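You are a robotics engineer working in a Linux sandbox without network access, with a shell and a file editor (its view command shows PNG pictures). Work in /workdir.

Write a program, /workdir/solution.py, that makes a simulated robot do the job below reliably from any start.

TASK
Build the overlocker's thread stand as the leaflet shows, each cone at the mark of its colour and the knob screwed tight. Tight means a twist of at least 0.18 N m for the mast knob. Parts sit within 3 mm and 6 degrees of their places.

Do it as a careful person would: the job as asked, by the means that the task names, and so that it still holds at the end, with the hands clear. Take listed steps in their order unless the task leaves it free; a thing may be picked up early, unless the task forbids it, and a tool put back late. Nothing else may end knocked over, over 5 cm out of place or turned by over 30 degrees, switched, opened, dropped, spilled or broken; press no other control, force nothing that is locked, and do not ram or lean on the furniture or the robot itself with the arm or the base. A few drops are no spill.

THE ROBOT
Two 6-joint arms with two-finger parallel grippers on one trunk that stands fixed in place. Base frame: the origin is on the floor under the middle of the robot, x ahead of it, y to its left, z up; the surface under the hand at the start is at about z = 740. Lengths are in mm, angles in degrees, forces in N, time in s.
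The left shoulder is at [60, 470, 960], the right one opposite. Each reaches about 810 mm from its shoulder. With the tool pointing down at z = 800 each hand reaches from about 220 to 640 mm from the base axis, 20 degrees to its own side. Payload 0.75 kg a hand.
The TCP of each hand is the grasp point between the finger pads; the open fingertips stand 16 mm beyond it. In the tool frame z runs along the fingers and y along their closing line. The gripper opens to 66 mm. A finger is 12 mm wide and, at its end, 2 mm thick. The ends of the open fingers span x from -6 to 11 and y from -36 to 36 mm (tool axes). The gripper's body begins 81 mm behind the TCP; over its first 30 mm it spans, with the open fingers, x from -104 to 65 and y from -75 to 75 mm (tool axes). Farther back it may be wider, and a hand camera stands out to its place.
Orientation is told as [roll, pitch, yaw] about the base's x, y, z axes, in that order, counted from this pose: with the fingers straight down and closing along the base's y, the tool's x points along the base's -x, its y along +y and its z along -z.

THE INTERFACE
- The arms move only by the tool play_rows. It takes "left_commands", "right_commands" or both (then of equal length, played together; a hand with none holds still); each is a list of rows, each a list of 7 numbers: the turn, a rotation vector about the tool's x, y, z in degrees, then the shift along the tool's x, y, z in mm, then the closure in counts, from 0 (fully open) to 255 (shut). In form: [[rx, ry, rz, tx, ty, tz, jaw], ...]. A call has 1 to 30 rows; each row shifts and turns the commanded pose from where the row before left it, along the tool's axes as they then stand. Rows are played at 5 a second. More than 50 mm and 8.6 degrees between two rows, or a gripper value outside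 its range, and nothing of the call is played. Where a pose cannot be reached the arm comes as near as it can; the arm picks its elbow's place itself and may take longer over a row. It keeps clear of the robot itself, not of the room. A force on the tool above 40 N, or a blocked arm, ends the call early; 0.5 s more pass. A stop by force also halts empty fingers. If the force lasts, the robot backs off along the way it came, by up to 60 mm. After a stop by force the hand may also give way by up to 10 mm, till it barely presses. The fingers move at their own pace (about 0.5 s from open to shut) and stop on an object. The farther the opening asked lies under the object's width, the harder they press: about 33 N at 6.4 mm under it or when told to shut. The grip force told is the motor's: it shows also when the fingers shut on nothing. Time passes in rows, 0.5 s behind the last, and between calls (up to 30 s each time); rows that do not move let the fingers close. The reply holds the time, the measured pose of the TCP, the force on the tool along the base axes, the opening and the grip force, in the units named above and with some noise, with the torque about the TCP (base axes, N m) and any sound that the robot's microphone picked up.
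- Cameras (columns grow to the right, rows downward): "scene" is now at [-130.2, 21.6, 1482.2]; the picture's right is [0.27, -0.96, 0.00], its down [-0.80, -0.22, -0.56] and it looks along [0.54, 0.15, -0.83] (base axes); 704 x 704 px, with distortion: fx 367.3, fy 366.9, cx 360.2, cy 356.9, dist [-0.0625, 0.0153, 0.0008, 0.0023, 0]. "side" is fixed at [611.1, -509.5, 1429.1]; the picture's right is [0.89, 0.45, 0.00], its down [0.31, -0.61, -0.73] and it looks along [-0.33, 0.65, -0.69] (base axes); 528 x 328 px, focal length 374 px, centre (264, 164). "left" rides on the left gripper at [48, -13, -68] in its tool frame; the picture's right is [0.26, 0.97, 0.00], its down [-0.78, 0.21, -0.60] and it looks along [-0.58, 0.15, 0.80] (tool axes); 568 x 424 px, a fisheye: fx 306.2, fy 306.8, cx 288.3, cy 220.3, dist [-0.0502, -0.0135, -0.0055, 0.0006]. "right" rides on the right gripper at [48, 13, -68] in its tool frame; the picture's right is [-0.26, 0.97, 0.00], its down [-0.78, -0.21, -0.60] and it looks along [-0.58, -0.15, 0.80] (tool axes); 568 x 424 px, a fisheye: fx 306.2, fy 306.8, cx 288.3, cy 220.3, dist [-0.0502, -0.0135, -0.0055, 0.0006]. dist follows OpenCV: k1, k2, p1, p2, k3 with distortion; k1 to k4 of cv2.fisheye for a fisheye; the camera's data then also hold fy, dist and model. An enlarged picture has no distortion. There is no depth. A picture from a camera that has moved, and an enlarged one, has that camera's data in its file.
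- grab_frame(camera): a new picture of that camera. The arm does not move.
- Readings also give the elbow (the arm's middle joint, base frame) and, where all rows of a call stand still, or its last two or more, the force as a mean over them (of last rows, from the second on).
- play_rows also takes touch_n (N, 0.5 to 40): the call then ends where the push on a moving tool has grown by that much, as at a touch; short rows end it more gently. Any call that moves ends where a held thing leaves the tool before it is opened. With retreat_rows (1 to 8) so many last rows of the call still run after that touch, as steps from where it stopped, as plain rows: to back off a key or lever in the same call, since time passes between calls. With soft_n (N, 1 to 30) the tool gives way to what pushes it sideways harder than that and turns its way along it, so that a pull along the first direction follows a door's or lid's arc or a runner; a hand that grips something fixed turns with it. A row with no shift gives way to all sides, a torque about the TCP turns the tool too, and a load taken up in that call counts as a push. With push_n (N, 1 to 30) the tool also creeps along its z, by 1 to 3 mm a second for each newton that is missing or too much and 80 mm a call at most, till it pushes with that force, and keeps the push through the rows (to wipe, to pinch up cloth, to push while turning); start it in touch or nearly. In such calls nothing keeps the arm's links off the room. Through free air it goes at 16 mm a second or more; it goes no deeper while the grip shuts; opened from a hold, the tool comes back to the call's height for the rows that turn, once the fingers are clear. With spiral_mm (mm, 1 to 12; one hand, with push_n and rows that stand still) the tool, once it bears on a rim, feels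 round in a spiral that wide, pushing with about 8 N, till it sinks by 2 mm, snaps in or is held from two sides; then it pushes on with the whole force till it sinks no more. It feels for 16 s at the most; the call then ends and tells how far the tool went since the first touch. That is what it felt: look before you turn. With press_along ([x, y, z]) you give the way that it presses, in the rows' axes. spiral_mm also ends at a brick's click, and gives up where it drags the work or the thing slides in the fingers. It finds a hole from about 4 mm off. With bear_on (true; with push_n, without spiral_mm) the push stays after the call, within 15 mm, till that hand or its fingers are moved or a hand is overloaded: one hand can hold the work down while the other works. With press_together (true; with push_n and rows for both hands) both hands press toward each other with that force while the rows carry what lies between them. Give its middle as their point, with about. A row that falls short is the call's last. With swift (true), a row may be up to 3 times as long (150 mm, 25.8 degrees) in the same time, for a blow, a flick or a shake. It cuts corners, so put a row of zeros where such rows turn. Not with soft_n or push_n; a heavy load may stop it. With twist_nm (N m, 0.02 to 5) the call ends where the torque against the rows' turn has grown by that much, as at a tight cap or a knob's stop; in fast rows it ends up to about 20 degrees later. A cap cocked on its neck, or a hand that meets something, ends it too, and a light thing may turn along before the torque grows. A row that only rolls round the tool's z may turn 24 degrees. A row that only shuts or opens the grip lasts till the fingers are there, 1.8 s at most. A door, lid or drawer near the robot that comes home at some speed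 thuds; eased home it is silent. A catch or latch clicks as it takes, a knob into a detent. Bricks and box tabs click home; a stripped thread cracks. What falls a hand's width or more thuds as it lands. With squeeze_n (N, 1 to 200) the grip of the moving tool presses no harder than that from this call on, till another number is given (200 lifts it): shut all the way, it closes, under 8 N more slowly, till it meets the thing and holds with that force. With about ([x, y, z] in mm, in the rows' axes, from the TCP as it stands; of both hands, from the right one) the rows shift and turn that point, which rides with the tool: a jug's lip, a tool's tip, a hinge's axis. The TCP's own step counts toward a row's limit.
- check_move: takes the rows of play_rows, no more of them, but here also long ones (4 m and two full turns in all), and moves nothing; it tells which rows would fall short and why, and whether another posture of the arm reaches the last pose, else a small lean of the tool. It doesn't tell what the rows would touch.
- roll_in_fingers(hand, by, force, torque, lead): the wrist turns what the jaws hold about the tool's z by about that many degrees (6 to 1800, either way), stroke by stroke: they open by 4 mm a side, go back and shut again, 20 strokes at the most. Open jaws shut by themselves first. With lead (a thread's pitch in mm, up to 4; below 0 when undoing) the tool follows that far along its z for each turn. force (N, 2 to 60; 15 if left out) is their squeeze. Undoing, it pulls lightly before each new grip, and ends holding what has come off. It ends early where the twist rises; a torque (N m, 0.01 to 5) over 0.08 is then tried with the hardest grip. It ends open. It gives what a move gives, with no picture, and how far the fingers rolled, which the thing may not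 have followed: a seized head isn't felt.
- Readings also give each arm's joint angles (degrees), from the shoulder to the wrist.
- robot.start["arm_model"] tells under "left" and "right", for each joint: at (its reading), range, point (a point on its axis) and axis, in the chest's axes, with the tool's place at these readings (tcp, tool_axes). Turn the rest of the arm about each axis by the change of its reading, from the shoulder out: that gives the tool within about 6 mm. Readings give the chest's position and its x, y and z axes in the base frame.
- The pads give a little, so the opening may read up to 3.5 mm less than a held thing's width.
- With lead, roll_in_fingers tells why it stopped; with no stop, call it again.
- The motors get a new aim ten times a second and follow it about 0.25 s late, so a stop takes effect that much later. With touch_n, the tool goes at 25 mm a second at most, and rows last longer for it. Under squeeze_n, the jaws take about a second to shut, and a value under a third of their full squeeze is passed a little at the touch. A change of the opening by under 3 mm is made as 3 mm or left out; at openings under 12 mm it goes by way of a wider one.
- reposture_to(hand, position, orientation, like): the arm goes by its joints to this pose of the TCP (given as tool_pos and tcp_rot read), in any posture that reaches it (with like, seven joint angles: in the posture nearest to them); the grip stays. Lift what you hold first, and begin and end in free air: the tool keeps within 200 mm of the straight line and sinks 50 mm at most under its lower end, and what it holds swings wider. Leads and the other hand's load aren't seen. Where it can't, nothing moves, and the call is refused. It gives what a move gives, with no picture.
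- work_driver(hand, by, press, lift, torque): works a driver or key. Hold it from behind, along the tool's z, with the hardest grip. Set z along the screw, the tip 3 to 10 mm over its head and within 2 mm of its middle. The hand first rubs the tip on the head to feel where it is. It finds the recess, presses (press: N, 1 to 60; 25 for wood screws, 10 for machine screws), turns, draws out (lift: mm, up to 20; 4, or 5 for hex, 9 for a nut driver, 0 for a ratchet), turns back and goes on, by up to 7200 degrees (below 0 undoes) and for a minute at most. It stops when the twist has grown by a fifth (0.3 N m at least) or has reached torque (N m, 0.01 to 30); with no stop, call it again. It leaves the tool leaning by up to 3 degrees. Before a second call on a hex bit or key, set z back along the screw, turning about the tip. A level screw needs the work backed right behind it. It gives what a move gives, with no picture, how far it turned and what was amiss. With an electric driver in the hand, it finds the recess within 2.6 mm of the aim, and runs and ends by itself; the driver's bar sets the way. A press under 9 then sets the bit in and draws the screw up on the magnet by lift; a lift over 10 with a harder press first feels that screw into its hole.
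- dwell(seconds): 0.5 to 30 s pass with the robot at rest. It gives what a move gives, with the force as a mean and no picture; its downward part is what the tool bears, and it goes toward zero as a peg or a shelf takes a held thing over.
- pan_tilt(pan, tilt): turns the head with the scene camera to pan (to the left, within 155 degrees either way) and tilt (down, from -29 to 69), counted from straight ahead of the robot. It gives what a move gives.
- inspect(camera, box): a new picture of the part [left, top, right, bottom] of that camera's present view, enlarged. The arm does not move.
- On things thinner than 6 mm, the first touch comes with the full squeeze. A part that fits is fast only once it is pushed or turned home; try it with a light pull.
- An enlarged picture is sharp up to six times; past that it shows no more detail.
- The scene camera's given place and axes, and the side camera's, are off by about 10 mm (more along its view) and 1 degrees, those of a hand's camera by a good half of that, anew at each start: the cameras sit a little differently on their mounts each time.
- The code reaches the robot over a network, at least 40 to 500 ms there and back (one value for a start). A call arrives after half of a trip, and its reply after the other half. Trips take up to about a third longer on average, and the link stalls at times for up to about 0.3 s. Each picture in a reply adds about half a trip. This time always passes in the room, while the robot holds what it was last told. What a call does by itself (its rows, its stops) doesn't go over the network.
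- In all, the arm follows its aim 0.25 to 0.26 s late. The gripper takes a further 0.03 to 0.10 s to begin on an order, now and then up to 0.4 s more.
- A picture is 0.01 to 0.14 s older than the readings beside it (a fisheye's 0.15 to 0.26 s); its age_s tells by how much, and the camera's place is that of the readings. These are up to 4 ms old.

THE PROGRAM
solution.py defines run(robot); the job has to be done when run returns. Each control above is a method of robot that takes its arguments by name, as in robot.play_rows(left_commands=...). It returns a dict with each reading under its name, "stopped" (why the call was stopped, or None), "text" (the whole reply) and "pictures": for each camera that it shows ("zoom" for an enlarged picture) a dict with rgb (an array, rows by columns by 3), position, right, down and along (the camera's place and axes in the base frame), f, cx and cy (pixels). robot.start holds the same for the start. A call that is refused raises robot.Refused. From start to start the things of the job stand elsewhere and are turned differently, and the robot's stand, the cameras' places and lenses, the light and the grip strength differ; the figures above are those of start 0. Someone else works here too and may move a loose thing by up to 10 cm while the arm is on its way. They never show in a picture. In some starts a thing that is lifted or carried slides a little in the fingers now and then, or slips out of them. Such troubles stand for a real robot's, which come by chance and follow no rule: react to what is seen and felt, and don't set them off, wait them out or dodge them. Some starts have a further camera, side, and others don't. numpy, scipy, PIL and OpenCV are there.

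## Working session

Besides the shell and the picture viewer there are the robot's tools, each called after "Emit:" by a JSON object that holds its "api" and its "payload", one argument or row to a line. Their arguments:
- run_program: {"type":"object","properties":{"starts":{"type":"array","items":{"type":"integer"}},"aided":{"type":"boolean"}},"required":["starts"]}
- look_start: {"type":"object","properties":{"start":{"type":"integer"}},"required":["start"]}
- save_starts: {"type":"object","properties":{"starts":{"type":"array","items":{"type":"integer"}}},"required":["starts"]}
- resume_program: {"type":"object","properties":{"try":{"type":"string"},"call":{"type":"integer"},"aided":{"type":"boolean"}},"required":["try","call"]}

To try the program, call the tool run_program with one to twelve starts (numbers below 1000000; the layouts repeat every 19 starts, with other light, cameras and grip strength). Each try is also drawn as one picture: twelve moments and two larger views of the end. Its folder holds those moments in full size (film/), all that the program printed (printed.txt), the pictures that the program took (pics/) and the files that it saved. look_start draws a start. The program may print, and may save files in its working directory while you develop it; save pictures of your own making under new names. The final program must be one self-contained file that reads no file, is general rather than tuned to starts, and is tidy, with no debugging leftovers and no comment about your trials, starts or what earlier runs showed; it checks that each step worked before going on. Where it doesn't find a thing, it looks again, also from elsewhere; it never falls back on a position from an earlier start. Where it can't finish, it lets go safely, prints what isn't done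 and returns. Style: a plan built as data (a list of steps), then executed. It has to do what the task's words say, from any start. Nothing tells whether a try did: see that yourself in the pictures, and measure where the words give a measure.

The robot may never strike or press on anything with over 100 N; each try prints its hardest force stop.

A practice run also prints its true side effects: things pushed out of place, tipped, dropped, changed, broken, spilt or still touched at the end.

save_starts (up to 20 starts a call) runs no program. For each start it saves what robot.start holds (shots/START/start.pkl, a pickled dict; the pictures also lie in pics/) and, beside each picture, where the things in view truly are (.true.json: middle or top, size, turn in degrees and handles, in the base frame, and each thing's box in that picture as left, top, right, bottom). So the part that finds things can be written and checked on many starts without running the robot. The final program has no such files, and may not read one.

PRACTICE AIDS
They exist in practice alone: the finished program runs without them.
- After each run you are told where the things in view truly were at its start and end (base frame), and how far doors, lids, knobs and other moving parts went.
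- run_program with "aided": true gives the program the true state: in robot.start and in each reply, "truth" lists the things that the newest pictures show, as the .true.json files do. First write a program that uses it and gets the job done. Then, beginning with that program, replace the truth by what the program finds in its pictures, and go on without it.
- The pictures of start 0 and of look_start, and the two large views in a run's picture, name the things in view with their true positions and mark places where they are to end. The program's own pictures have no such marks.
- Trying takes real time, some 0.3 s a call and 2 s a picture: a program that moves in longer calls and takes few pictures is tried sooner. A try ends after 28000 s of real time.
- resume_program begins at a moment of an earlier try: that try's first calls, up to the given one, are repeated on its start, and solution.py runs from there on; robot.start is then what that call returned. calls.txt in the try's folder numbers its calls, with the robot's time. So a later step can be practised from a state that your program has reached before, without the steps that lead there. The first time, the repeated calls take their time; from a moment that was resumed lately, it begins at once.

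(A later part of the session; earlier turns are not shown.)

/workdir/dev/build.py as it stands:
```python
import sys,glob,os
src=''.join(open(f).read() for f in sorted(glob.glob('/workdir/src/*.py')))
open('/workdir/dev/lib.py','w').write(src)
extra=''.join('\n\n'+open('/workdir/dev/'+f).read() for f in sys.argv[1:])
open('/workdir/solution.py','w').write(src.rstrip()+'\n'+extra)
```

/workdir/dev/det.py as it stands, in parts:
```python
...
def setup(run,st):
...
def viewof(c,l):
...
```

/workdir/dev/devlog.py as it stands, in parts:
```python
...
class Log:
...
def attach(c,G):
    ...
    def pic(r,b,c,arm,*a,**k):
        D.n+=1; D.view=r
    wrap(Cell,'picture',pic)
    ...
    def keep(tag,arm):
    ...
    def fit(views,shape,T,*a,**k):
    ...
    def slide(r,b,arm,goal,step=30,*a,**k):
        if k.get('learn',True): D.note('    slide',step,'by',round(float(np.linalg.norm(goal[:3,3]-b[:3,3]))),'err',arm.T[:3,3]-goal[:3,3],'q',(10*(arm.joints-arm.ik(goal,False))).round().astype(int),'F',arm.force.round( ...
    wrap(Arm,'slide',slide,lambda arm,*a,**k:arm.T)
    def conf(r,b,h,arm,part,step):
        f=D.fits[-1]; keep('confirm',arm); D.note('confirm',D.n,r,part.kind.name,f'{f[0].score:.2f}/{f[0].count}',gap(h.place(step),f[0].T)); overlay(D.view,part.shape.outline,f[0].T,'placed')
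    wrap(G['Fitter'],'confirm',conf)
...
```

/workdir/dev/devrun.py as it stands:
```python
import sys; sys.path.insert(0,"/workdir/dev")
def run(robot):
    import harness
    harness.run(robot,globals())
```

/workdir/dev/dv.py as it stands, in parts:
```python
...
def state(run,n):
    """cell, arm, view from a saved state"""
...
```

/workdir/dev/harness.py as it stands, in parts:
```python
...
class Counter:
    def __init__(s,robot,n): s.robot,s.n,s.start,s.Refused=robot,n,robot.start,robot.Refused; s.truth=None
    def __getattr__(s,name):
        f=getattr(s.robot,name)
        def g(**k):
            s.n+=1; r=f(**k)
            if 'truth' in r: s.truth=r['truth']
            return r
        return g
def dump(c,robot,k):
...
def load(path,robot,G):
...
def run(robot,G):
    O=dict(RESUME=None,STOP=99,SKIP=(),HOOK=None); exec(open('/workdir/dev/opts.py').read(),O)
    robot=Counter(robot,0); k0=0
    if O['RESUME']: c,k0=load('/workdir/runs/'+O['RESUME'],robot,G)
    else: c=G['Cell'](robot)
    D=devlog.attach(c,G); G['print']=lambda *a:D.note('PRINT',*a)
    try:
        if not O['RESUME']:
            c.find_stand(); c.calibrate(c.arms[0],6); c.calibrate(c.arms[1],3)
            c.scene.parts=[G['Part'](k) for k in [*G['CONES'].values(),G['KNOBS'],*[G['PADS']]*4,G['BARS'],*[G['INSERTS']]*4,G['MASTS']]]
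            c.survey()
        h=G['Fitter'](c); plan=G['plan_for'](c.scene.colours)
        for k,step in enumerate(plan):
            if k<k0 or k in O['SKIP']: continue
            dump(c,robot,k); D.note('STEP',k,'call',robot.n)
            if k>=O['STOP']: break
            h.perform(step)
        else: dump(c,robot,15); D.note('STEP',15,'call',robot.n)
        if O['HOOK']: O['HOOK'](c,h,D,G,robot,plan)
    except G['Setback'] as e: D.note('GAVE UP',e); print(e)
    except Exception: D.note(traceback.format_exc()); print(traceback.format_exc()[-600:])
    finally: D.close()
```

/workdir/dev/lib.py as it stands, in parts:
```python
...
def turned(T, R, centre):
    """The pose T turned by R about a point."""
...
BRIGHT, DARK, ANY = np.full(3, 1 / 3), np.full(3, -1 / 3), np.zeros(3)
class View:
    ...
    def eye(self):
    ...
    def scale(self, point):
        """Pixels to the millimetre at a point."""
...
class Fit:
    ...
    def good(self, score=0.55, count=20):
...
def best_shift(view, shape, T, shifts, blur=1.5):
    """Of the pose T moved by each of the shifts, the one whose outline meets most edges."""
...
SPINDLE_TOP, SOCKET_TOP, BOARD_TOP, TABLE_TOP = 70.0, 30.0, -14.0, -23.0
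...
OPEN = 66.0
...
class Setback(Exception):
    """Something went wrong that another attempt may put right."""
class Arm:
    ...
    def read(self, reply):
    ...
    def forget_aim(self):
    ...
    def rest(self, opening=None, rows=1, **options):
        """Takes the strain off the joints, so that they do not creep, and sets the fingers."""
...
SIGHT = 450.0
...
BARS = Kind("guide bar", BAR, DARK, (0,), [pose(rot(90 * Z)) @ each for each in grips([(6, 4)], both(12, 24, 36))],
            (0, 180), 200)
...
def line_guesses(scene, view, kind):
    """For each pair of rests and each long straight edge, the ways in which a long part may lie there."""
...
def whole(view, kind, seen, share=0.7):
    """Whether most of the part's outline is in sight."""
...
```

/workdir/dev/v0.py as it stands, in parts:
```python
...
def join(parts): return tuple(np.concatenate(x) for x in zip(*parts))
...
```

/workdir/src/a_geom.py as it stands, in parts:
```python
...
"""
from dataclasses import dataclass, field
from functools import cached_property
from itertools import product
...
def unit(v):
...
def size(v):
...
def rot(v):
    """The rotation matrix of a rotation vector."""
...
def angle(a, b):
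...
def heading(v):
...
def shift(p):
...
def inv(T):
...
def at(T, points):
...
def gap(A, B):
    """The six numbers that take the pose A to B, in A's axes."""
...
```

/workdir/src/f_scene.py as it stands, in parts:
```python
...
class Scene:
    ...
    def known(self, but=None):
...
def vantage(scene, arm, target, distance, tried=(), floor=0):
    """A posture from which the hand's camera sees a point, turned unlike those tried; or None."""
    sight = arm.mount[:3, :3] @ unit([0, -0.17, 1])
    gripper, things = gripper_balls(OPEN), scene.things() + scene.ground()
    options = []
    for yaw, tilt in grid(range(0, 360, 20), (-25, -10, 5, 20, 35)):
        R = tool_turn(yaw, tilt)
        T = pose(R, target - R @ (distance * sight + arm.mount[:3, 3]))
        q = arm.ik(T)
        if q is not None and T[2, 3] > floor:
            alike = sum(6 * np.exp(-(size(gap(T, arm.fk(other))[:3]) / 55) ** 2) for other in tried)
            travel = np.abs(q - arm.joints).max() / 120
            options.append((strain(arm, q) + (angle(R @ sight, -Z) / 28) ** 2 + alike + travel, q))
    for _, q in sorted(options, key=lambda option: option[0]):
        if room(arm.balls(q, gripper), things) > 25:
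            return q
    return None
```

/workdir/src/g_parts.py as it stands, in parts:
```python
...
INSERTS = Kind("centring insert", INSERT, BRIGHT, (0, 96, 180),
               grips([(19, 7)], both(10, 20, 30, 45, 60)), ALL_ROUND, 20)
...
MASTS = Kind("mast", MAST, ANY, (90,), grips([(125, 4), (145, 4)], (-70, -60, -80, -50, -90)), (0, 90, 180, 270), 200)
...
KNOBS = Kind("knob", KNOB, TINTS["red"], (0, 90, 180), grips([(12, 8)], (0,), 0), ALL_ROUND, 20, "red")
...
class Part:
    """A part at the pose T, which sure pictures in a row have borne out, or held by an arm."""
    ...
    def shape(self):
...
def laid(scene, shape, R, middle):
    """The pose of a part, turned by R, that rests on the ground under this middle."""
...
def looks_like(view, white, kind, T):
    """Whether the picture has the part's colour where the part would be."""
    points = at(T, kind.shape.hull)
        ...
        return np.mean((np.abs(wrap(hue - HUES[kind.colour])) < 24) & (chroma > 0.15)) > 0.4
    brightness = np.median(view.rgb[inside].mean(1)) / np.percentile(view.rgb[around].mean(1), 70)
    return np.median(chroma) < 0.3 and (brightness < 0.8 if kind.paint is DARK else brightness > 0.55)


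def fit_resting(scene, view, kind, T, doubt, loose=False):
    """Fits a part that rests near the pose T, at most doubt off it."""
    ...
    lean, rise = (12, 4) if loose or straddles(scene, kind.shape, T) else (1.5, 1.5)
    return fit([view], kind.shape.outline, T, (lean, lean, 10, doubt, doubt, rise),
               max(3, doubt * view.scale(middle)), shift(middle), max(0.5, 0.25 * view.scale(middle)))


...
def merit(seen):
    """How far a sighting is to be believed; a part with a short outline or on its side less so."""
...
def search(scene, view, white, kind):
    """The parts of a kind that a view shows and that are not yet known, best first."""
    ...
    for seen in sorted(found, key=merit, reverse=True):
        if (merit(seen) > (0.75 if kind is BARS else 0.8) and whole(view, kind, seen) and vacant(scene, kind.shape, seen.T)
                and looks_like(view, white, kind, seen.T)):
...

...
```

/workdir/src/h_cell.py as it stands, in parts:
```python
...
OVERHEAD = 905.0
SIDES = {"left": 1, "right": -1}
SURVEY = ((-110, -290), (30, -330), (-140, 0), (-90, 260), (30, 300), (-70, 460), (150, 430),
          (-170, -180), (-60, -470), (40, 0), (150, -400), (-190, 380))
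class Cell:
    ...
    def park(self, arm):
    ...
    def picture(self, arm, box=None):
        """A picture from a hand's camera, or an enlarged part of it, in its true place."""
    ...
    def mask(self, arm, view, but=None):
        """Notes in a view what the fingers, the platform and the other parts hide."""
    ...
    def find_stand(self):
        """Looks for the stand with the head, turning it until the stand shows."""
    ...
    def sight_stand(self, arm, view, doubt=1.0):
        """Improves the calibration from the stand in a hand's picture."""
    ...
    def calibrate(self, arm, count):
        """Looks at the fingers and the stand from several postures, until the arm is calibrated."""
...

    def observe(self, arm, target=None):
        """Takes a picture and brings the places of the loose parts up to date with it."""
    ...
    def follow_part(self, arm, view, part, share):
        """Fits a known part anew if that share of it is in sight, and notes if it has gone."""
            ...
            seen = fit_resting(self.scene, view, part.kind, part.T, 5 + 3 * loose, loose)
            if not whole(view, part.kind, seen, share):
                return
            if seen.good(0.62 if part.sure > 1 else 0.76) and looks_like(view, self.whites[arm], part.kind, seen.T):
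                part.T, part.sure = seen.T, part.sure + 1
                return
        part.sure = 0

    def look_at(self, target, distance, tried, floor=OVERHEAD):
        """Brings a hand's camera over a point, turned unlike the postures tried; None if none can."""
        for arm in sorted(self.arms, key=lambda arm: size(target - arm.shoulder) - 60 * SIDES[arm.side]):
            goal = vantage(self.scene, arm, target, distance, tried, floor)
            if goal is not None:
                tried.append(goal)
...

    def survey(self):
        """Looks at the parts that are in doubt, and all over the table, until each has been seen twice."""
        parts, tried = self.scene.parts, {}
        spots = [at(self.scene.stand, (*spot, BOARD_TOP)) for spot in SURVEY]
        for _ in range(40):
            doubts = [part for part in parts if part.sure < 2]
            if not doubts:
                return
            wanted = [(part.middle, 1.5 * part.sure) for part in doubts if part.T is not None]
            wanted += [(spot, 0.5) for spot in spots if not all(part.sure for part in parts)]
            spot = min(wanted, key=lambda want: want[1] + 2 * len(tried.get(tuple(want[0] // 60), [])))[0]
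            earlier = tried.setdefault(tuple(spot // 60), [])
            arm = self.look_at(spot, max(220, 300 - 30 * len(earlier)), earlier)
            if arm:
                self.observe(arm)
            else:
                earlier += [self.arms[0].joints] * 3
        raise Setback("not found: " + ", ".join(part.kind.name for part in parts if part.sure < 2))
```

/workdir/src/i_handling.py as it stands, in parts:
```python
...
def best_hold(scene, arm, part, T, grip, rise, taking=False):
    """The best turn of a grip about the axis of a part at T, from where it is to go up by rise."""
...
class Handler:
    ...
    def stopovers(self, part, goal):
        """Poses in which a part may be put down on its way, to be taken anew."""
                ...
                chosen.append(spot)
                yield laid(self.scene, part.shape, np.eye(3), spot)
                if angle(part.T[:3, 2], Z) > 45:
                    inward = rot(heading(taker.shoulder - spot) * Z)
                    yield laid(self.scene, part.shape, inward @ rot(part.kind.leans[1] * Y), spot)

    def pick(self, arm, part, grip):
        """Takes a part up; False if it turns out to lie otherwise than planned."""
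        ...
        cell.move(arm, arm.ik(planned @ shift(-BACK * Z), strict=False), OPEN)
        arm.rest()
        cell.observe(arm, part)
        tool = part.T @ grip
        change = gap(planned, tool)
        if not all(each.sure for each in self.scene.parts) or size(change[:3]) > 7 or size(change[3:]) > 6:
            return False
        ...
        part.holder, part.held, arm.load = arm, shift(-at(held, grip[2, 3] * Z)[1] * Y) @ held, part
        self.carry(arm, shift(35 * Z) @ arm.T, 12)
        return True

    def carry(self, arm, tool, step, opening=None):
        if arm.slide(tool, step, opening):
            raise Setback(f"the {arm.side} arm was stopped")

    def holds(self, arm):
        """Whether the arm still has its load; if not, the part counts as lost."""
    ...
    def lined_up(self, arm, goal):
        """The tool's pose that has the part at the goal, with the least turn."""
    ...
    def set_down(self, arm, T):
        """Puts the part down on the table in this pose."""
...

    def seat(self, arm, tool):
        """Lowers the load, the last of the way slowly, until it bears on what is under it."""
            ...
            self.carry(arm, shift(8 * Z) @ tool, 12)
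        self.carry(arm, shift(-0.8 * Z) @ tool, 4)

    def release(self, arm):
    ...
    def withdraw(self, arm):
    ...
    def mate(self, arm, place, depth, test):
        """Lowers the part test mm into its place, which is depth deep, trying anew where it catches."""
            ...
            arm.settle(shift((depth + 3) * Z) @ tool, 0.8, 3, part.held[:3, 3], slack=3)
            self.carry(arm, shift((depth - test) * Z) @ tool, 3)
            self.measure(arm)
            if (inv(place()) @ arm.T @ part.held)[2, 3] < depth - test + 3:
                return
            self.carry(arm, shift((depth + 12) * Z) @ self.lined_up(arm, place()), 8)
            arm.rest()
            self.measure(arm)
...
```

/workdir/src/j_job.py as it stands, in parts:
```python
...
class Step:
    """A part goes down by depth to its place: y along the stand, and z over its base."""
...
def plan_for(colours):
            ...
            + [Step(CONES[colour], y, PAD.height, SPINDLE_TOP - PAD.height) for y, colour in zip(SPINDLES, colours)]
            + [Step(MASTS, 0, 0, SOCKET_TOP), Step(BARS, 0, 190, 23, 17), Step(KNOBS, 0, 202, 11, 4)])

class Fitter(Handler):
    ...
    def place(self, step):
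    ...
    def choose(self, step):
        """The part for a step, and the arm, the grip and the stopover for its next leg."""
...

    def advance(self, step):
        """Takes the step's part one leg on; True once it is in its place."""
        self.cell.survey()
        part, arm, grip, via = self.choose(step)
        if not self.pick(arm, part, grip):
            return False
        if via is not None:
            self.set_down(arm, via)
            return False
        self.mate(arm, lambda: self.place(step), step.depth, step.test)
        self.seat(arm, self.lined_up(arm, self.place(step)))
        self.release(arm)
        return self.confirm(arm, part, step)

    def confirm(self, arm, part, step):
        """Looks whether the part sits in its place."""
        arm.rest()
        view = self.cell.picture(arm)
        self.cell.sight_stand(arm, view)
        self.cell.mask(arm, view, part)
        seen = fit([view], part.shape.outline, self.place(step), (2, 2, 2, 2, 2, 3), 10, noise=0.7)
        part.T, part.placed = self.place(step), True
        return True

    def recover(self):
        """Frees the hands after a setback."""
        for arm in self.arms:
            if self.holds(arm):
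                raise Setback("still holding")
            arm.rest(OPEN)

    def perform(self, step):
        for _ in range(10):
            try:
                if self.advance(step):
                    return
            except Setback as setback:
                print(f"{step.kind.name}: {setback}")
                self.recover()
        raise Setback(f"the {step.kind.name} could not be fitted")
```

View /workdir/pics/v.png

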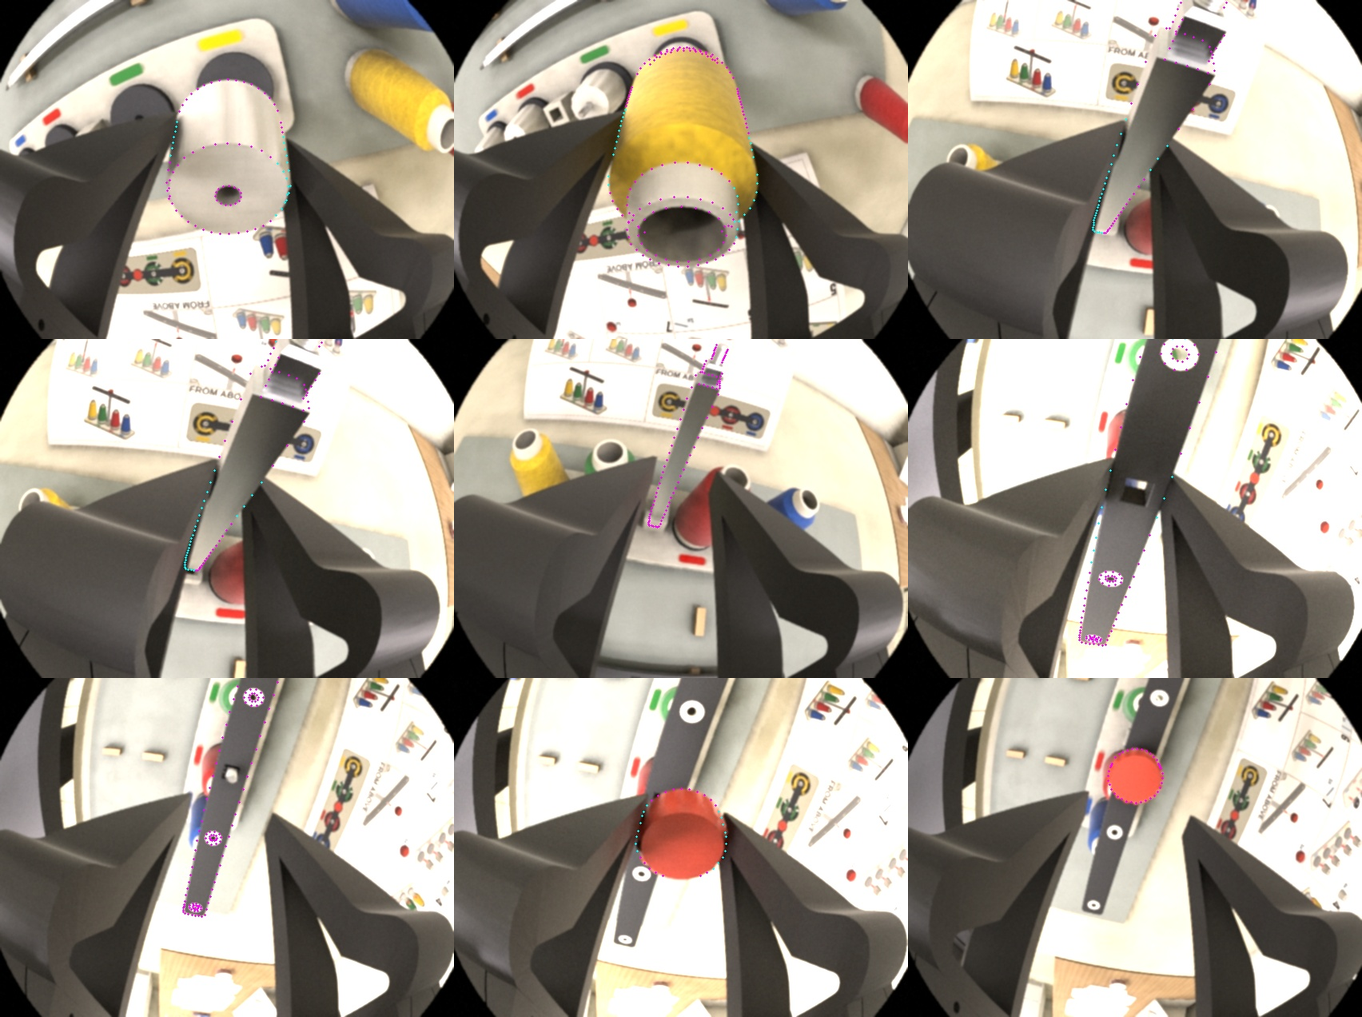

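```bash
cd /workdir; python3 - <<'E'
p='src/f_scene.py'; s=open(p).read()
s=s.replace("unit([0, -0.17, 1])","unit([0, -0.27, 1])")
open(p,'w').write(s)

p='src/g_parts.py'; s=open(p).read()
s=s.replace("""    brightness = np.median(view.rgb[inside].mean(1)) / np.percentile(view.rgb[around].mean(1), 70)
    return np.median(chroma) < 0.3 and (brightness < 0.8 if kind.paint is DARK else brightness > 0.55)
""","""    grey = np.median(view.rgb[inside].mean(1))
    if kind.paint is DARK:
        return np.median(chroma) < 0.3 and grey < 0.8 * np.percentile(view.rgb[around].mean(1), 70)
    return np.median(chroma) < 0.3 and grey > 0.35 * np.percentile(view.rgb[::4, ::4], 90)
""")
open(p,'w').write(s)

p='src/h_cell.py'; s=open(p).read()
a=s.index("    def survey(self):")
s=s[:a]+'''    def survey(self):
        """Looks at the parts that are in doubt, and all over the table, until each has been seen twice."""
        parts, visits = self.scene.parts, defaultdict(list)
        spots = [(spot, at(self.scene.stand, (*spot, BOARD_TOP)), 0.5) for spot in SURVEY]
        for _ in range(45):
            if all(part.sure > 1 for part in parts):
                return
            wanted = [(part, part.middle, part.sure) for part in self.scene.known() if part.sure < 2]
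            wanted += [] if all(part.sure for part in parts) else spots
            key, target, _ = min(wanted, key=lambda want: want[2] + 2 * len(visits[want[0]]))
            arm = self.look_at(target, max(210, 290 - 35 * len(visits[key])), visits[key])
            if arm:
                self.observe(arm)
            for part in parts:
                if part.sure == 1 and len(visits[part]) > 2:
                    part.T, part.sure, visits[part] = None, 0, []
        raise Setback("not found: " + ", ".join(part.kind.name for part in parts if part.sure < 2))


'''
s=s.replace("""                arm.rest()
                return arm
        return None
""","""                arm.rest()
                return arm
        tried.append(self.arms[0].joints)
        return None
""")
s=s.replace("""        for arm in sorted(self.arms, key=lambda arm: size(target - arm.shoulder) - 60 * SIDES[arm.side]):
""","""        for arm in sorted(self.arms, key=lambda arm: size(target - arm.shoulder) - 60 * SIDES[arm.side]):
""")
s=s.replace("def look_at(self, target, distance, tried, floor=OVERHEAD):","def look_at(self, target, distance, tried):").replace("distance, tried, floor)\n            if goal is not None:","distance, tried, OVERHEAD)\n            if goal is not None:")
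s=s.replace('''    def observe(self, arm, target=None):''','''    def prepare(self, kinds):
        """Finds the stand, calibrates both arms on it, and finds the parts."""
        self.find_stand()
        for arm, count in zip(self.arms, (6, 3)):
            self.calibrate(arm, count)
        self.scene.parts = [Part(kind) for kind in kinds]
        self.survey()

    def observe(self, arm, target=None):''')
open(p,'w').write(s)

p='src/a_geom.py'; s=open(p).read()
s=s.replace("from dataclasses import dataclass, field\n","from collections import defaultdict\nfrom dataclasses import dataclass\n")
open(p,'w').write(s)

p='src/i_handling.py'; s=open(p).read()
s=s.replace("""                yield laid(self.scene, part.shape, np.eye(3), spot)
                if angle(part.T[:3, 2], Z) > 45:
                    inward = rot(heading(taker.shoulder - spot) * Z)
                    yield laid(self.scene, part.shape, inward @ rot(part.kind.leans[1] * Y), spot)
""","""                inward = rot(heading(taker.shoulder - spot) * Z)
                for lean in part.kind.leans[:1 + (angle(part.T[:3, 2], Z) > 45)]:
                    yield laid(self.scene, part.shape, inward @ rot(lean * Y), spot)
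""")
s=s.replace("""        self.carry(arm, shift(35 * Z) @ arm.T, 12)
        return True

    def carry(self, arm, tool, step, opening=None):
        if arm.slide(tool, step, opening):
""","""        return True

    def carry(self, arm, tool, step, opening=None, free=True):
        \"\"\"Moves the tool straight; only a move through free air tells of the joints' friction.\"\"\"
        if arm.slide(tool, step, opening, learn=free):
""")
s=s.replace("""        self.carry(arm, shift(-0.8 * Z) @ tool, 4)
""","""        self.carry(arm, shift(-1.5 * Z) @ tool, 4, free=False)
""")
s=s.replace("""            self.carry(arm, shift((depth - test) * Z) @ tool, 3)
""","""            self.carry(arm, shift((depth - test) * Z) @ tool, 3, free=False)
""")
s=s.replace("""            self.carry(arm, shift((depth + 12) * Z) @ self.lined_up(arm, place()), 8)
""","""            self.carry(arm, shift((depth + 12) * Z) @ self.lined_up(arm, place()), 8, free=False)
""")
s=s.replace('''    def seat(self, arm, tool):''','''    def put_away(self, arm):
        """Puts the part back where it lay, or on a free spot, if need be turned as it now is."""
        part = arm.load
        now = arm.T @ part.held
        spots = [part.T, *self.stopovers(part, now)]
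        spots += [laid(self.scene, part.shape, now[:3, :3], at(T, part.shape.middle)) for T in spots]
        for T in spots:
            if best_hold(self.scene, arm, part, T, inv(part.held), 35).grip is not None:
                with suppress(Setback):
                    return self.set_down(arm, T)
                if not self.holds(arm):
                    return
        raise Setback(f"there is no place to put the {part.kind.name} down")

    def seat(self, arm, tool):''')
open(p,'w').write(s)
p='src/a_geom.py'; s=open(p).read()
s=s.replace("from dataclasses import dataclass\n","from contextlib import suppress\nfrom dataclasses import dataclass\n")
open(p,'w').write(s)

p='src/j_job.py'; s=open(p).read()
s=s.replace("Step(KNOBS, 0, 202, 11, 4)])","Step(KNOBS, 0, 202, 11, 5.5)])")
a=s.index("    def advance(")
s=s[:a]+'''    def advance(self, step):
        """Takes the step's part one leg on; True once it is in its place."""
        self.cell.survey()
        part, arm, grip, via = self.choose(step)
        if not self.pick(arm, part, grip):
            return False
        self.lift(arm, step)
        if via is not None:
            self.set_down(arm, via)
            return False
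        self.mate(arm, lambda: self.place(step), step.depth, step.test)
        if step.kind is KNOBS:
            self.screw(arm)
        else:
            self.seat(arm, self.lined_up(arm, self.place(step)))
        self.release(arm)
        return self.confirm(part, step, arm)

    def lift(self, arm, step):
        """Lifts the load off the table, or out of its place."""
        foot = (inv(self.place(step)) @ arm.T @ arm.load.held)[:3, 3]
        rise = step.depth + 14 - foot[2] if size(foot[:2]) < 20 else min(35, OVERHEAD - arm.T[2, 3])
        if rise > 0:
            self.carry(arm, shift(rise * Z) @ arm.T, 12, free=False)

    def screw(self, arm):
        """Turns the knob down its thread until it is tight."""
        for _ in range(5):
            reply = self.cell.robot.roll_in_fingers(hand=arm.side, by=1080, force=15, torque=0.3, lead=1.0)
            arm.read(reply)
            arm.forget_aim()
            print({k: v for k, v in reply.items() if k == "text" or not k.startswith(("left", "right", "pic", "truth", "chest", "head"))})
            if reply["stopped"]:
                return

    def confirm(self, part, step, arm=None):
        """Looks, if need be from several sides, whether the part sits in its place."""
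        cell, tried = self.cell, []
        for _ in range(3):
            arm = arm or cell.look_at(at(self.place(step), part.shape.middle), 240, tried)
            if arm:
                arm.rest()
                view = cell.picture(arm)
                cell.sight_stand(arm, view)
                cell.mask(arm, view, part)
                seen = fit([view], part.shape.outline, self.place(step), (2, 2, 2, 2, 2, 3), 10, noise=0.7)
                off = gap(self.place(step), seen.T)
                part.sure = 2 * (seen.good(0.6) and looks_like(view, cell.whites[arm], part.kind, seen.T))
                part.placed = part.sure > 0 and size(off[3:]) < 3 and size(off[:3]) < 5
                if part.sure:
                    part.T = self.place(step) if part.placed else seen.T
                if part.placed:
                    break
            arm = None
        return part.placed

    def recover(self, step):
        """Frees the hands after a setback; True if the step's part has come to sit in its place."""
        for arm in self.arms:
            arm.rest()
            if self.holds(arm):
                self.lift(arm, step)
                self.put_away(arm)
            elif arm.T[2, 3] < OVERHEAD + step.z:
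                arm.rest(max(arm.opening, min(OPEN, arm.width + 12)), 2)
                self.withdraw(arm)
        lost = [part for part in self.scene.known() if part.kind is step.kind and not part.sure]
        return any(size((part.T - self.place(step))[:2, 3]) < 20 and self.confirm(part, step) for part in lost)

    def perform(self, step):
        for _ in range(12):
            try:
                if self.advance(step):
                    return
            except Setback as setback:
                print(f"{step.kind.name}: {setback}")
                if self.recover(step):
                    return
        raise Setback(f"the {step.kind.name} could not be fitted")
'''
open(p,'w').write(s)

p='dev/devlog.py'; s=open(p).read()
s=s.replace("""    def conf(r,b,h,arm,part,step):
        f=D.fits[-1]; keep('confirm',arm);""","""    def conf(r,b,h,part,step,arm=None):
        f=D.fits[-1]; keep('confirm',D.arm);""")
s=s.replace("D.n+=1; D.view=r","D.n+=1; D.view=r; D.arm=arm")
s=s.replace("if k.get('learn',True): D.note","if step!=25: D.note")
open(p,'w').write(s)
p='dev/harness.py'; s=open(p).read()
s=s.replace("""            c.find_stand(); c.calibrate(c.arms[0],6); c.calibrate(c.arms[1],3)
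            c.scene.parts=[G['Part'](k) for k in [*G['CONES'].values(),G['KNOBS'],*[G['PADS']]*4,G['BARS'],*[G['INSERTS']]*4,G['MASTS']]]
            c.survey()
""","""            c.prepare([*G['CONES'].values(),G['KNOBS'],*[G['PADS']]*4,G['BARS'],*[G['INSERTS']]*4,G['MASTS']])
""")
s=s.replace("if 'truth' in r: s.truth=r['truth']","if 'truth' in r: s.truth=r['truth']\n            if 'text' in r and name!='grab_frame': s.log.write(f\"#{s.n} {name} {[(a,b) for a,b in k.items() if 'commands' not in a]} {r['text'][:0]}{[l for l in r['text'].split(chr(10)) if not l.startswith(('left_','right_','chest','head'))]}\\n\"); s.log.flush()")
s=s.replace("s.truth=None\n","s.truth=None; s.log=open('texts.txt','w')\n")
open(p,'w').write(s)
E
cd dev; python3 build.py devrun.py; python3 - <<'E'
from dv import *
for run,n in (('009_start0',14),('009_start0',16),('009_start0',20),('009_start0',23),('009_start1',14)):
    c,a,v=state(run,n); c.scene.parts=[p for p in c.scene.parts if p.kind not in (MASTS,INSERTS)]; c.mask(a,v); out=[]
    for k in (INSERTS,MASTS):
      for s in search(c.scene,v,c.whites[a],k):
        c.scene.parts.append(Part(k,s.T,1)); out.append((k.name[0],round(s.score,2),at(inv(c.scene.stand),at(s.T,k.shape.middle)).round()))
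    print(run,n,out)
E
timeout 300 python3 fake.py 0 13; cat > opts.py <<'E'
SKIP=range(12)
def HOOK(c,h,D,G,robot,plan):
    for a in c.arms: c.park(a)
E
```

```text
009_start0 14 [('c', 0.99, array([-127., -344.,    5.])), ('c', 0.98, array([-115., -214.,    6.])), ('m', 0.89, array([-104.,   -1.,    2.]))]
009_start0 16 []
009_start0 20 []
009_start0 23 [('c', 0.96, array([-115., -216.,    6.])), ('c', 0.94, array([-126., -346.,    6.]))]
009_start1 14 [('c', 0.99, array([-112., -379.,    5.])), ('c', 0.97, array([-191., -299.,    6.])), ('c', 0.96, array([-103., -269.,    6.])), ('c', 0.95, array([-131., -151.,    5.])), ('m', 0.9, array([-104.,   -0.,    2.]))]
0 F:l10(2) F:l20(3) F:l30(4) F:r30(3) C:l10(3) C:l0(2) C:l30(4) C:r30(3) Y:l0(1) G:l85(5)l40(8) R:l0(1) B:l0(1) M:l50(4) G:l0(5) K:l0(3) 23
13 F:l0(1) F:l50(5)l10(2) F:r10(2)l10(2) F:l40(4) C:l0(2) C:l0(2) C:l0(2) C:l10(2) Y:l0(1) G:l85(5)l0(1) R:l0(1) B:l0(1) M:l50(5) G:l12(3) K:l0(3) 27
```

```bash
cd /workdir/dev; cat > t14.py <<'E'
from det import *
import lib
def views():
    for st in (1,3,9,10,12,13):
        D,c=setup('006',st)
        for k,l in enumerate(D['log']):
            if k in (0,2,12,14): continue
            a,v=viewof(c,l); yield st,c,a,v
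    for n in (14,16,20,23):
        c,a,v=state('009_start0',n); c.scene.parts=[]; c.mask(a,v); yield 0,c,a,v
R={}
for st,c,a,v in views():
    sc=c.scene
    for kind,gi in ((MASTS,1),(BARS,0)):
        g=next(g for i,g in enumerate(line_guesses(sc,v,kind)) if i==gi)
        for j,(T,sh) in enumerate(g):
            r=best_shift(v,kind.shape.outline,T,sh); m=at(r.T,kind.shape.middle)
            if size(m-v.eye)>SIGHT: continue
            for noise in (0.5,0.8):
                f=fit([v],kind.shape.outline,r.T,(1.5,1.5,10,4,4,1.5),max(3.5,4*v.scale(m)),shift(m),noise)
                if whole(v,kind,f): R.setdefault((kind.name,j,noise),[]).append(f.score)
for k,x in R.items(): print(k,len(x),np.percentile(x,[0,10,25,50,75,90,100]))
E
python3 t14.py
```

```text
('mast', 0, 0.5) 53 [0.42 0.49 0.52 0.59 0.66 0.7  0.8 ]
('mast', 0, 0.8) 56 [0.61 0.65 0.68 0.75 0.78 0.8  0.91]
('mast', 1, 0.5) 58 [0.48 0.62 0.72 0.8  0.9  0.95 0.99]
('mast', 1, 0.8) 58 [0.62 0.73 0.81 0.93 0.97 0.99 1.  ]
('guide bar', 0, 0.5) 30 [0.35 0.45 0.79 0.81 0.88 0.95 0.99]
('guide bar', 0, 0.8) 30 [0.45 0.57 0.81 0.83 0.92 0.98 1.  ]
```

```bash
cd /workdir; python3 - <<'E'
p='src/g_parts.py'; s=open(p).read()
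s=s.replace("""    return fit([view], kind.shape.outline, T, (lean, lean, 10, doubt, doubt, rise),
               max(3, doubt * view.scale(middle)), shift(middle), max(0.5, 0.25 * view.scale(middle)))
""","""    noise = max(0.8 if isinstance(kind.shape, Prism) else 0.5, 0.25 * view.scale(middle))
    return fit([view], kind.shape.outline, T, (lean, lean, 10, doubt, doubt, rise),
               max(3.5, doubt * view.scale(middle)), shift(middle), noise)
""")
s=s.replace("if (merit(seen) > (0.75 if kind is BARS else 0.8) and whole","if (merit(seen) > 0.8 and whole")
open(p,'w').write(s)
p='src/h_cell.py'; s=open(p).read()
s=s.replace("""            if not whole(view, part.kind, seen, share):
                return
""","""            if not whole(view, part.kind, seen, share):
                return
            if part.kind is MASTS:
                reversed_ = fit_resting(self.scene, view, MASTS, turned(seen.T, rot(180 * Z), part.middle), 5, loose)
                seen = reversed_ if reversed_.good(seen.score + 0.08, 0.8 * seen.count) else seen
""")
open(p,'w').write(s)
E
cd dev; python3 build.py devrun.py; python3 - <<'E'
from dv import *
for run,n in (('009_start0',14),('009_start0',16),('009_start0',20),('009_start0',23),('009_start1',14),('007_start0',18)):
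    c,a,v=state(run,n); c.scene.parts=[p for p in c.scene.parts if p.kind not in (MASTS,BARS)]; c.mask(a,v); out=[]
    for k in (BARS,MASTS):
      for s in search(c.scene,v,c.whites[a],k):
        c.scene.parts.append(Part(k,s.T,1)); out.append((k.name[0],round(s.score,2),at(inv(c.scene.stand),at(s.T,k.shape.middle)).round(),s.T[1,2].round()))
    print(run,n,out)
c,a,v=state('009_start1',86); p=c.scene.parts[-1]; p.T=turned(p.T,rot(180*Z),p.middle); c.follow_part(a,v,p,0.4); print(p.sure,p.T[:3,2])
E
```

```text
009_start0 14 [('m', 0.99, array([-104.,   -1.,    2.]), np.float64(-1.0))]
009_start0 16 [('g', 0.81, array([-177.,   -0.,    2.]), np.float64(0.0)), ('m', 0.95, array([-104.,   -3.,    1.]), np.float64(-1.0)), ('m', 0.84, array([-199.,  373.,   -8.]), np.float64(-1.0))]
009_start0 20 [('g', 0.94, array([-177.,   -0.,    2.]), np.float64(0.0)), ('m', 0.84, array([ 42., -55.,   5.]), np.float64(-1.0)), ('m', 0.82, array([-192.,   37.,    2.]), np.float64(1.0))]
009_start0 23 [('g', 0.94, array([-177.,   -0.,    2.]), np.float64(0.0)), ('m', 0.88, array([-195.,  -59.,    2.]), np.float64(1.0)), ('m', 0.84, array([-105.,    8.,    2.]), np.float64(-1.0))]
009_start1 14 [('m', 0.95, array([-104.,   -1.,    2.]), np.float64(-1.0))]
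007_start0 18 [('m', 0.9, array([-179.,   36.,    2.]), np.float64(1.0))]
9 [ 0.   -1.   -0.01]
```

Emit:
{"api": "run_program", "payload": {
  "starts": [0,9,22,29],
  "aided": true
}}

```text
start 0: the program ran to its end; ended at 395 s after 190 calls; force stops 0; side effects: none; picture: runs/010_start0/film.png
truly, at the start (base frame, mm): foam pad middle [462.0, -30.0, 753.0], turned -90.0 degrees; centring insert middle [292.0, -10.0, 769.0], turned -90.0 degrees; yellow overlock cone middle [442.0, 445.0, 801.0], turned -90.0 degrees; foam pad middle [483.0, -140.0, 753.0], turned 6.0 degrees; centring insert middle [414.0, -202.0, 765.0], turned -104.0 degrees; green overlock cone middle [355.0, 675.0, 764.0], turned 173.0 degrees; foam pad middle [375.0, -30.0, 753.0], turned -90.0 degrees; centring insert middle [217.0, -10.0, 769.0], turned -90.0 degrees; red overlock cone middle [446.0, 583.0, 801.0], turned 79.0 degrees; foam pad middle [375.0, -120.0, 753.0], turned -90.0 degrees; centring insert middle [280.0, -139.0, 769.0], turned -130.0 degrees; blue overlock cone middle [347.0, 445.0, 801.0], turned -90.0 degrees; square mast middle [302.0, 204.0, 765.0], turned 177.0 degrees; thread guide bar middle [230.0, 205.0, 765.0], turned -90.0 degrees; mast knob middle [309.0, 374.0, 759.0], turned 54.0 degrees; thread stand base middle [407.0, 205.0, 791.0], turned -90.0 degrees
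truly, at the end (base frame, mm): foam pad middle [462.0, -30.0, 753.0], turned -90.0 degrees; centring insert middle [292.0, -10.0, 769.0], turned -90.0 degrees; yellow overlock cone middle [442.0, 445.0, 801.0], turned -90.0 degrees; foam pad middle [483.0, -140.0, 753.0], turned 6.0 degrees; centring insert middle [414.0, -202.0, 765.0], turned -104.0 degrees; green overlock cone middle [355.0, 675.0, 764.0], turned 173.0 degrees; foam pad middle [375.0, -30.0, 753.0], turned -90.0 degrees; centring insert middle [217.0, -10.0, 769.0], turned -90.0 degrees; red overlock cone middle [446.0, 583.0, 801.0], turned 79.0 degrees; foam pad middle [375.0, -120.0, 753.0], turned -90.0 degrees; centring insert middle [280.0, -139.0, 769.0], turned -130.0 degrees; blue overlock cone middle [347.0, 445.0, 801.0], turned -90.0 degrees; square mast middle [302.0, 204.0, 765.0], turned 177.0 degrees; thread guide bar middle [230.0, 205.0, 765.0], turned -90.0 degrees; mast knob middle [309.0, 374.0, 759.0], turned 54.0 degrees; thread stand board middle [342.0, 205.0, 749.0], turned -90.0 degrees
the mast could not be fitted

start 9: the program ran to its end; ended at 364 s after 168 calls; force stops 0; side effects: none; picture: runs/010_start9/film.png
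truly, at the start (base frame, mm): foam pad middle [392.0, -13.0, 753.0], turned -67.0 degrees; centring insert middle [386.0, -223.0, 769.0], turned -84.0 degrees; yellow overlock cone middle [542.0, 395.0, 801.0], turned -90.0 degrees; foam pad middle [507.0, -155.0, 753.0], turned 100.0 degrees; centring insert middle [492.0, -254.0, 765.0], turned 104.0 degrees; green overlock cone middle [510.0, 637.0, 763.0], turned -8.0 degrees; foam pad middle [475.0, -80.0, 753.0], turned -90.0 degrees; centring insert middle [317.0, -60.0, 769.0], turned -90.0 degrees; red overlock cone middle [591.0, 498.0, 801.0], turned 19.0 degrees; foam pad middle [580.0, -249.0, 750.0], turned -12.0 degrees; centring insert middle [376.0, -154.0, 769.0], turned -170.0 degrees; blue overlock cone middle [443.0, 462.0, 801.0], turned 104.0 degrees; square mast middle [402.0, 154.0, 765.0], turned 177.0 degrees; thread guide bar middle [330.0, 155.0, 765.0], turned -90.0 degrees; mast knob middle [395.0, 332.0, 759.0], turned 139.0 degrees; thread stand board middle [442.0, 155.0, 749.0], turned -90.0 degrees
truly, at the end (base frame, mm): foam pad middle [392.0, -13.0, 753.0], turned -67.0 degrees; centring insert middle [386.0, -223.0, 769.0], turned -84.0 degrees; yellow overlock cone middle [542.0, 395.0, 801.0], turned -90.0 degrees; foam pad middle [507.0, -155.0, 753.0], turned 100.0 degrees; centring insert middle [492.0, -254.0, 765.0], turned 104.0 degrees; green overlock cone middle [510.0, 637.0, 763.0], turned -8.0 degrees; foam pad middle [475.0, -80.0, 753.0], turned -90.0 degrees; centring insert middle [317.0, -60.0, 769.0], turned -90.0 degrees; red overlock cone middle [591.0, 498.0, 801.0], turned 19.0 degrees; foam pad middle [580.0, -249.0, 750.0], turned -12.0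 degrees; centring insert middle [376.0, -154.0, 769.0], turned -170.0 degrees; blue overlock cone middle [443.0, 462.0, 801.0], turned 104.0 degrees; square mast middle [507.0, 155.0, 869.0], turned -1.0 degrees; thread guide bar middle [507.0, 155.0, 959.0], turned 87.0 degrees; mast knob middle [507.0, 155.0, 981.0], turned -52.0 degrees

start 22: the program ran to its end; ended at 263 s after 141 calls; force stops 0; side effects: none; picture: runs/010_start22/film.png
truly, at the start (base frame, mm): foam pad middle [462.0, 70.0, 753.0], turned -90.0 degrees; centring insert middle [324.0, 161.0, 769.0], turned 88.0 degrees; yellow overlock cone middle [428.0, 552.0, 801.0], turned -157.0 degrees; foam pad middle [455.0, -65.0, 753.0], turned 83.0 degrees; centring insert middle [286.0, -36.0, 769.0], turned 91.0 degrees; green overlock cone middle [347.0, 640.0, 801.0], turned -90.0 degrees; foam pad middle [375.0, 70.0, 753.0], turned -90.0 degrees; centring insert middle [217.0, 90.0, 769.0], turned -90.0 degrees; red overlock cone middle [554.0, 764.0, 763.0], turned -33.0 degrees; foam pad middle [363.0, -59.0, 753.0], turned -134.0 degrees; centring insert middle [217.0, 5.0, 769.0], turned -90.0 degrees; blue overlock cone middle [347.0, 545.0, 801.0], turned -90.0 degrees; square mast middle [302.0, 304.0, 765.0], turned 176.0 degrees; thread guide bar middle [230.0, 305.0, 765.0], turned -90.0 degrees; mast knob middle [319.0, 452.0, 759.0], turned -42.0 degrees; thread stand base middle [407.0, 305.0, 791.0], turned -90.0 degrees
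truly, at the end (base frame, mm): foam pad middle [462.0, 70.0, 753.0], turned -90.0 degrees; centring insert middle [324.0, 161.0, 769.0], turned 88.0 degrees; yellow overlock cone middle [428.0, 552.0, 801.0], turned -157.0 degrees; foam pad middle [455.0, -65.0, 753.0], turned 83.0 degrees; centring insert middle [286.0, -36.0, 769.0], turned 91.0 degrees; green overlock cone middle [347.0, 640.0, 801.0], turned -90.0 degrees; foam pad middle [375.0, 70.0, 753.0], turned -90.0 degrees; centring insert middle [217.0, 90.0, 769.0], turned -90.0 degrees; red overlock cone middle [554.0, 764.0, 763.0], turned -33.0 degrees; foam pad middle [363.0, -59.0, 753.0], turned -134.0 degrees; centring insert middle [217.0, 5.0, 769.0], turned -90.0 degrees; blue overlock cone middle [347.0, 545.0, 801.0], turned -90.0 degrees; square mast middle [302.0, 304.0, 765.0], turned 176.0 degrees; thread guide bar middle [230.0, 305.0, 765.0], turned -90.0 degrees; mast knob middle [319.0, 452.0, 759.0], turned -42.0 degrees; thread stand board middle [342.0, 305.0, 749.0], turned -90.0 degrees
truly, parts that move: white sample box left lid wing turns from 90 (shut) to 0 (open) degrees: 0 at the start, 0 to 0 on the way, 0 at the end
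not found: blue cone

start 29: the program ran to its end; ended at 411 s after 206 calls; force stops 0; side effects: none; picture: runs/010_start29/film.png
truly, at the start (base frame, mm): foam pad middle [505.0, -193.0, 753.0], turned 80.0 degrees; centring insert middle [285.0, -263.0, 769.0], turned -35.0 degrees; yellow overlock cone middle [479.0, 334.0, 801.0], turned 1.0 degrees; foam pad middle [505.0, -271.0, 753.0], turned 86.0 degrees; centring insert middle [292.0, -195.0, 769.0], turned -90.0 degrees; green overlock cone middle [392.0, 452.0, 801.0], turned -150.0 degrees; foam pad middle [387.0, -125.0, 753.0], turned 175.0 degrees; centring insert middle [252.0, -90.0, 769.0], turned -90.0 degrees; red overlock cone middle [588.0, 466.0, 764.0], turned -29.0 degrees; foam pad middle [407.0, -206.0, 753.0], turned 20.0 degrees; centring insert middle [217.0, -195.0, 769.0], turned -90.0 degrees; blue overlock cone middle [357.0, 365.0, 801.0], turned 87.0 degrees; square mast middle [302.0, 104.0, 765.0], turned 176.0 degrees; thread guide bar middle [230.0, 105.0, 765.0], turned -90.0 degrees; mast knob middle [302.0, 246.0, 759.0], turned 179.0 degrees; thread stand base middle [407.0, 105.0, 791.0], turned -90.0 degrees
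truly, at the end (base frame, mm): foam pad middle [505.0, -193.0, 753.0], turned 80.0 degrees; centring insert middle [285.0, -263.0, 769.0], turned -35.0 degrees; yellow overlock cone middle [479.0, 334.0, 801.0], turned 1.0 degrees; foam pad middle [505.0, -271.0, 753.0], turned 86.0 degrees; centring insert middle [292.0, -195.0, 769.0], turned -90.0 degrees; green overlock cone middle [392.0, 452.0, 801.0], turned -150.0 degrees; foam pad middle [387.0, -125.0, 753.0], turned 175.0 degrees; centring insert middle [252.0, -90.0, 769.0], turned -90.0 degrees; red overlock cone middle [588.0, 466.0, 764.0], turned -29.0 degrees; foam pad middle [407.0, -206.0, 753.0], turned 20.0 degrees; centring insert middle [217.0, -195.0, 769.0], turned -90.0 degrees; blue overlock cone middle [357.0, 365.0, 801.0], turned 87.0 degrees; square mast middle [407.0, 105.0, 869.0], turned -3.0 degrees; thread guide bar middle [407.0, 105.0, 959.0], turned -94.0 degrees; mast knob middle [407.0, 105.0, 981.0], turned 67.0 degrees; ribbon reel middle [567.0, -610.0, 749.0], turned -75.0 degrees
```

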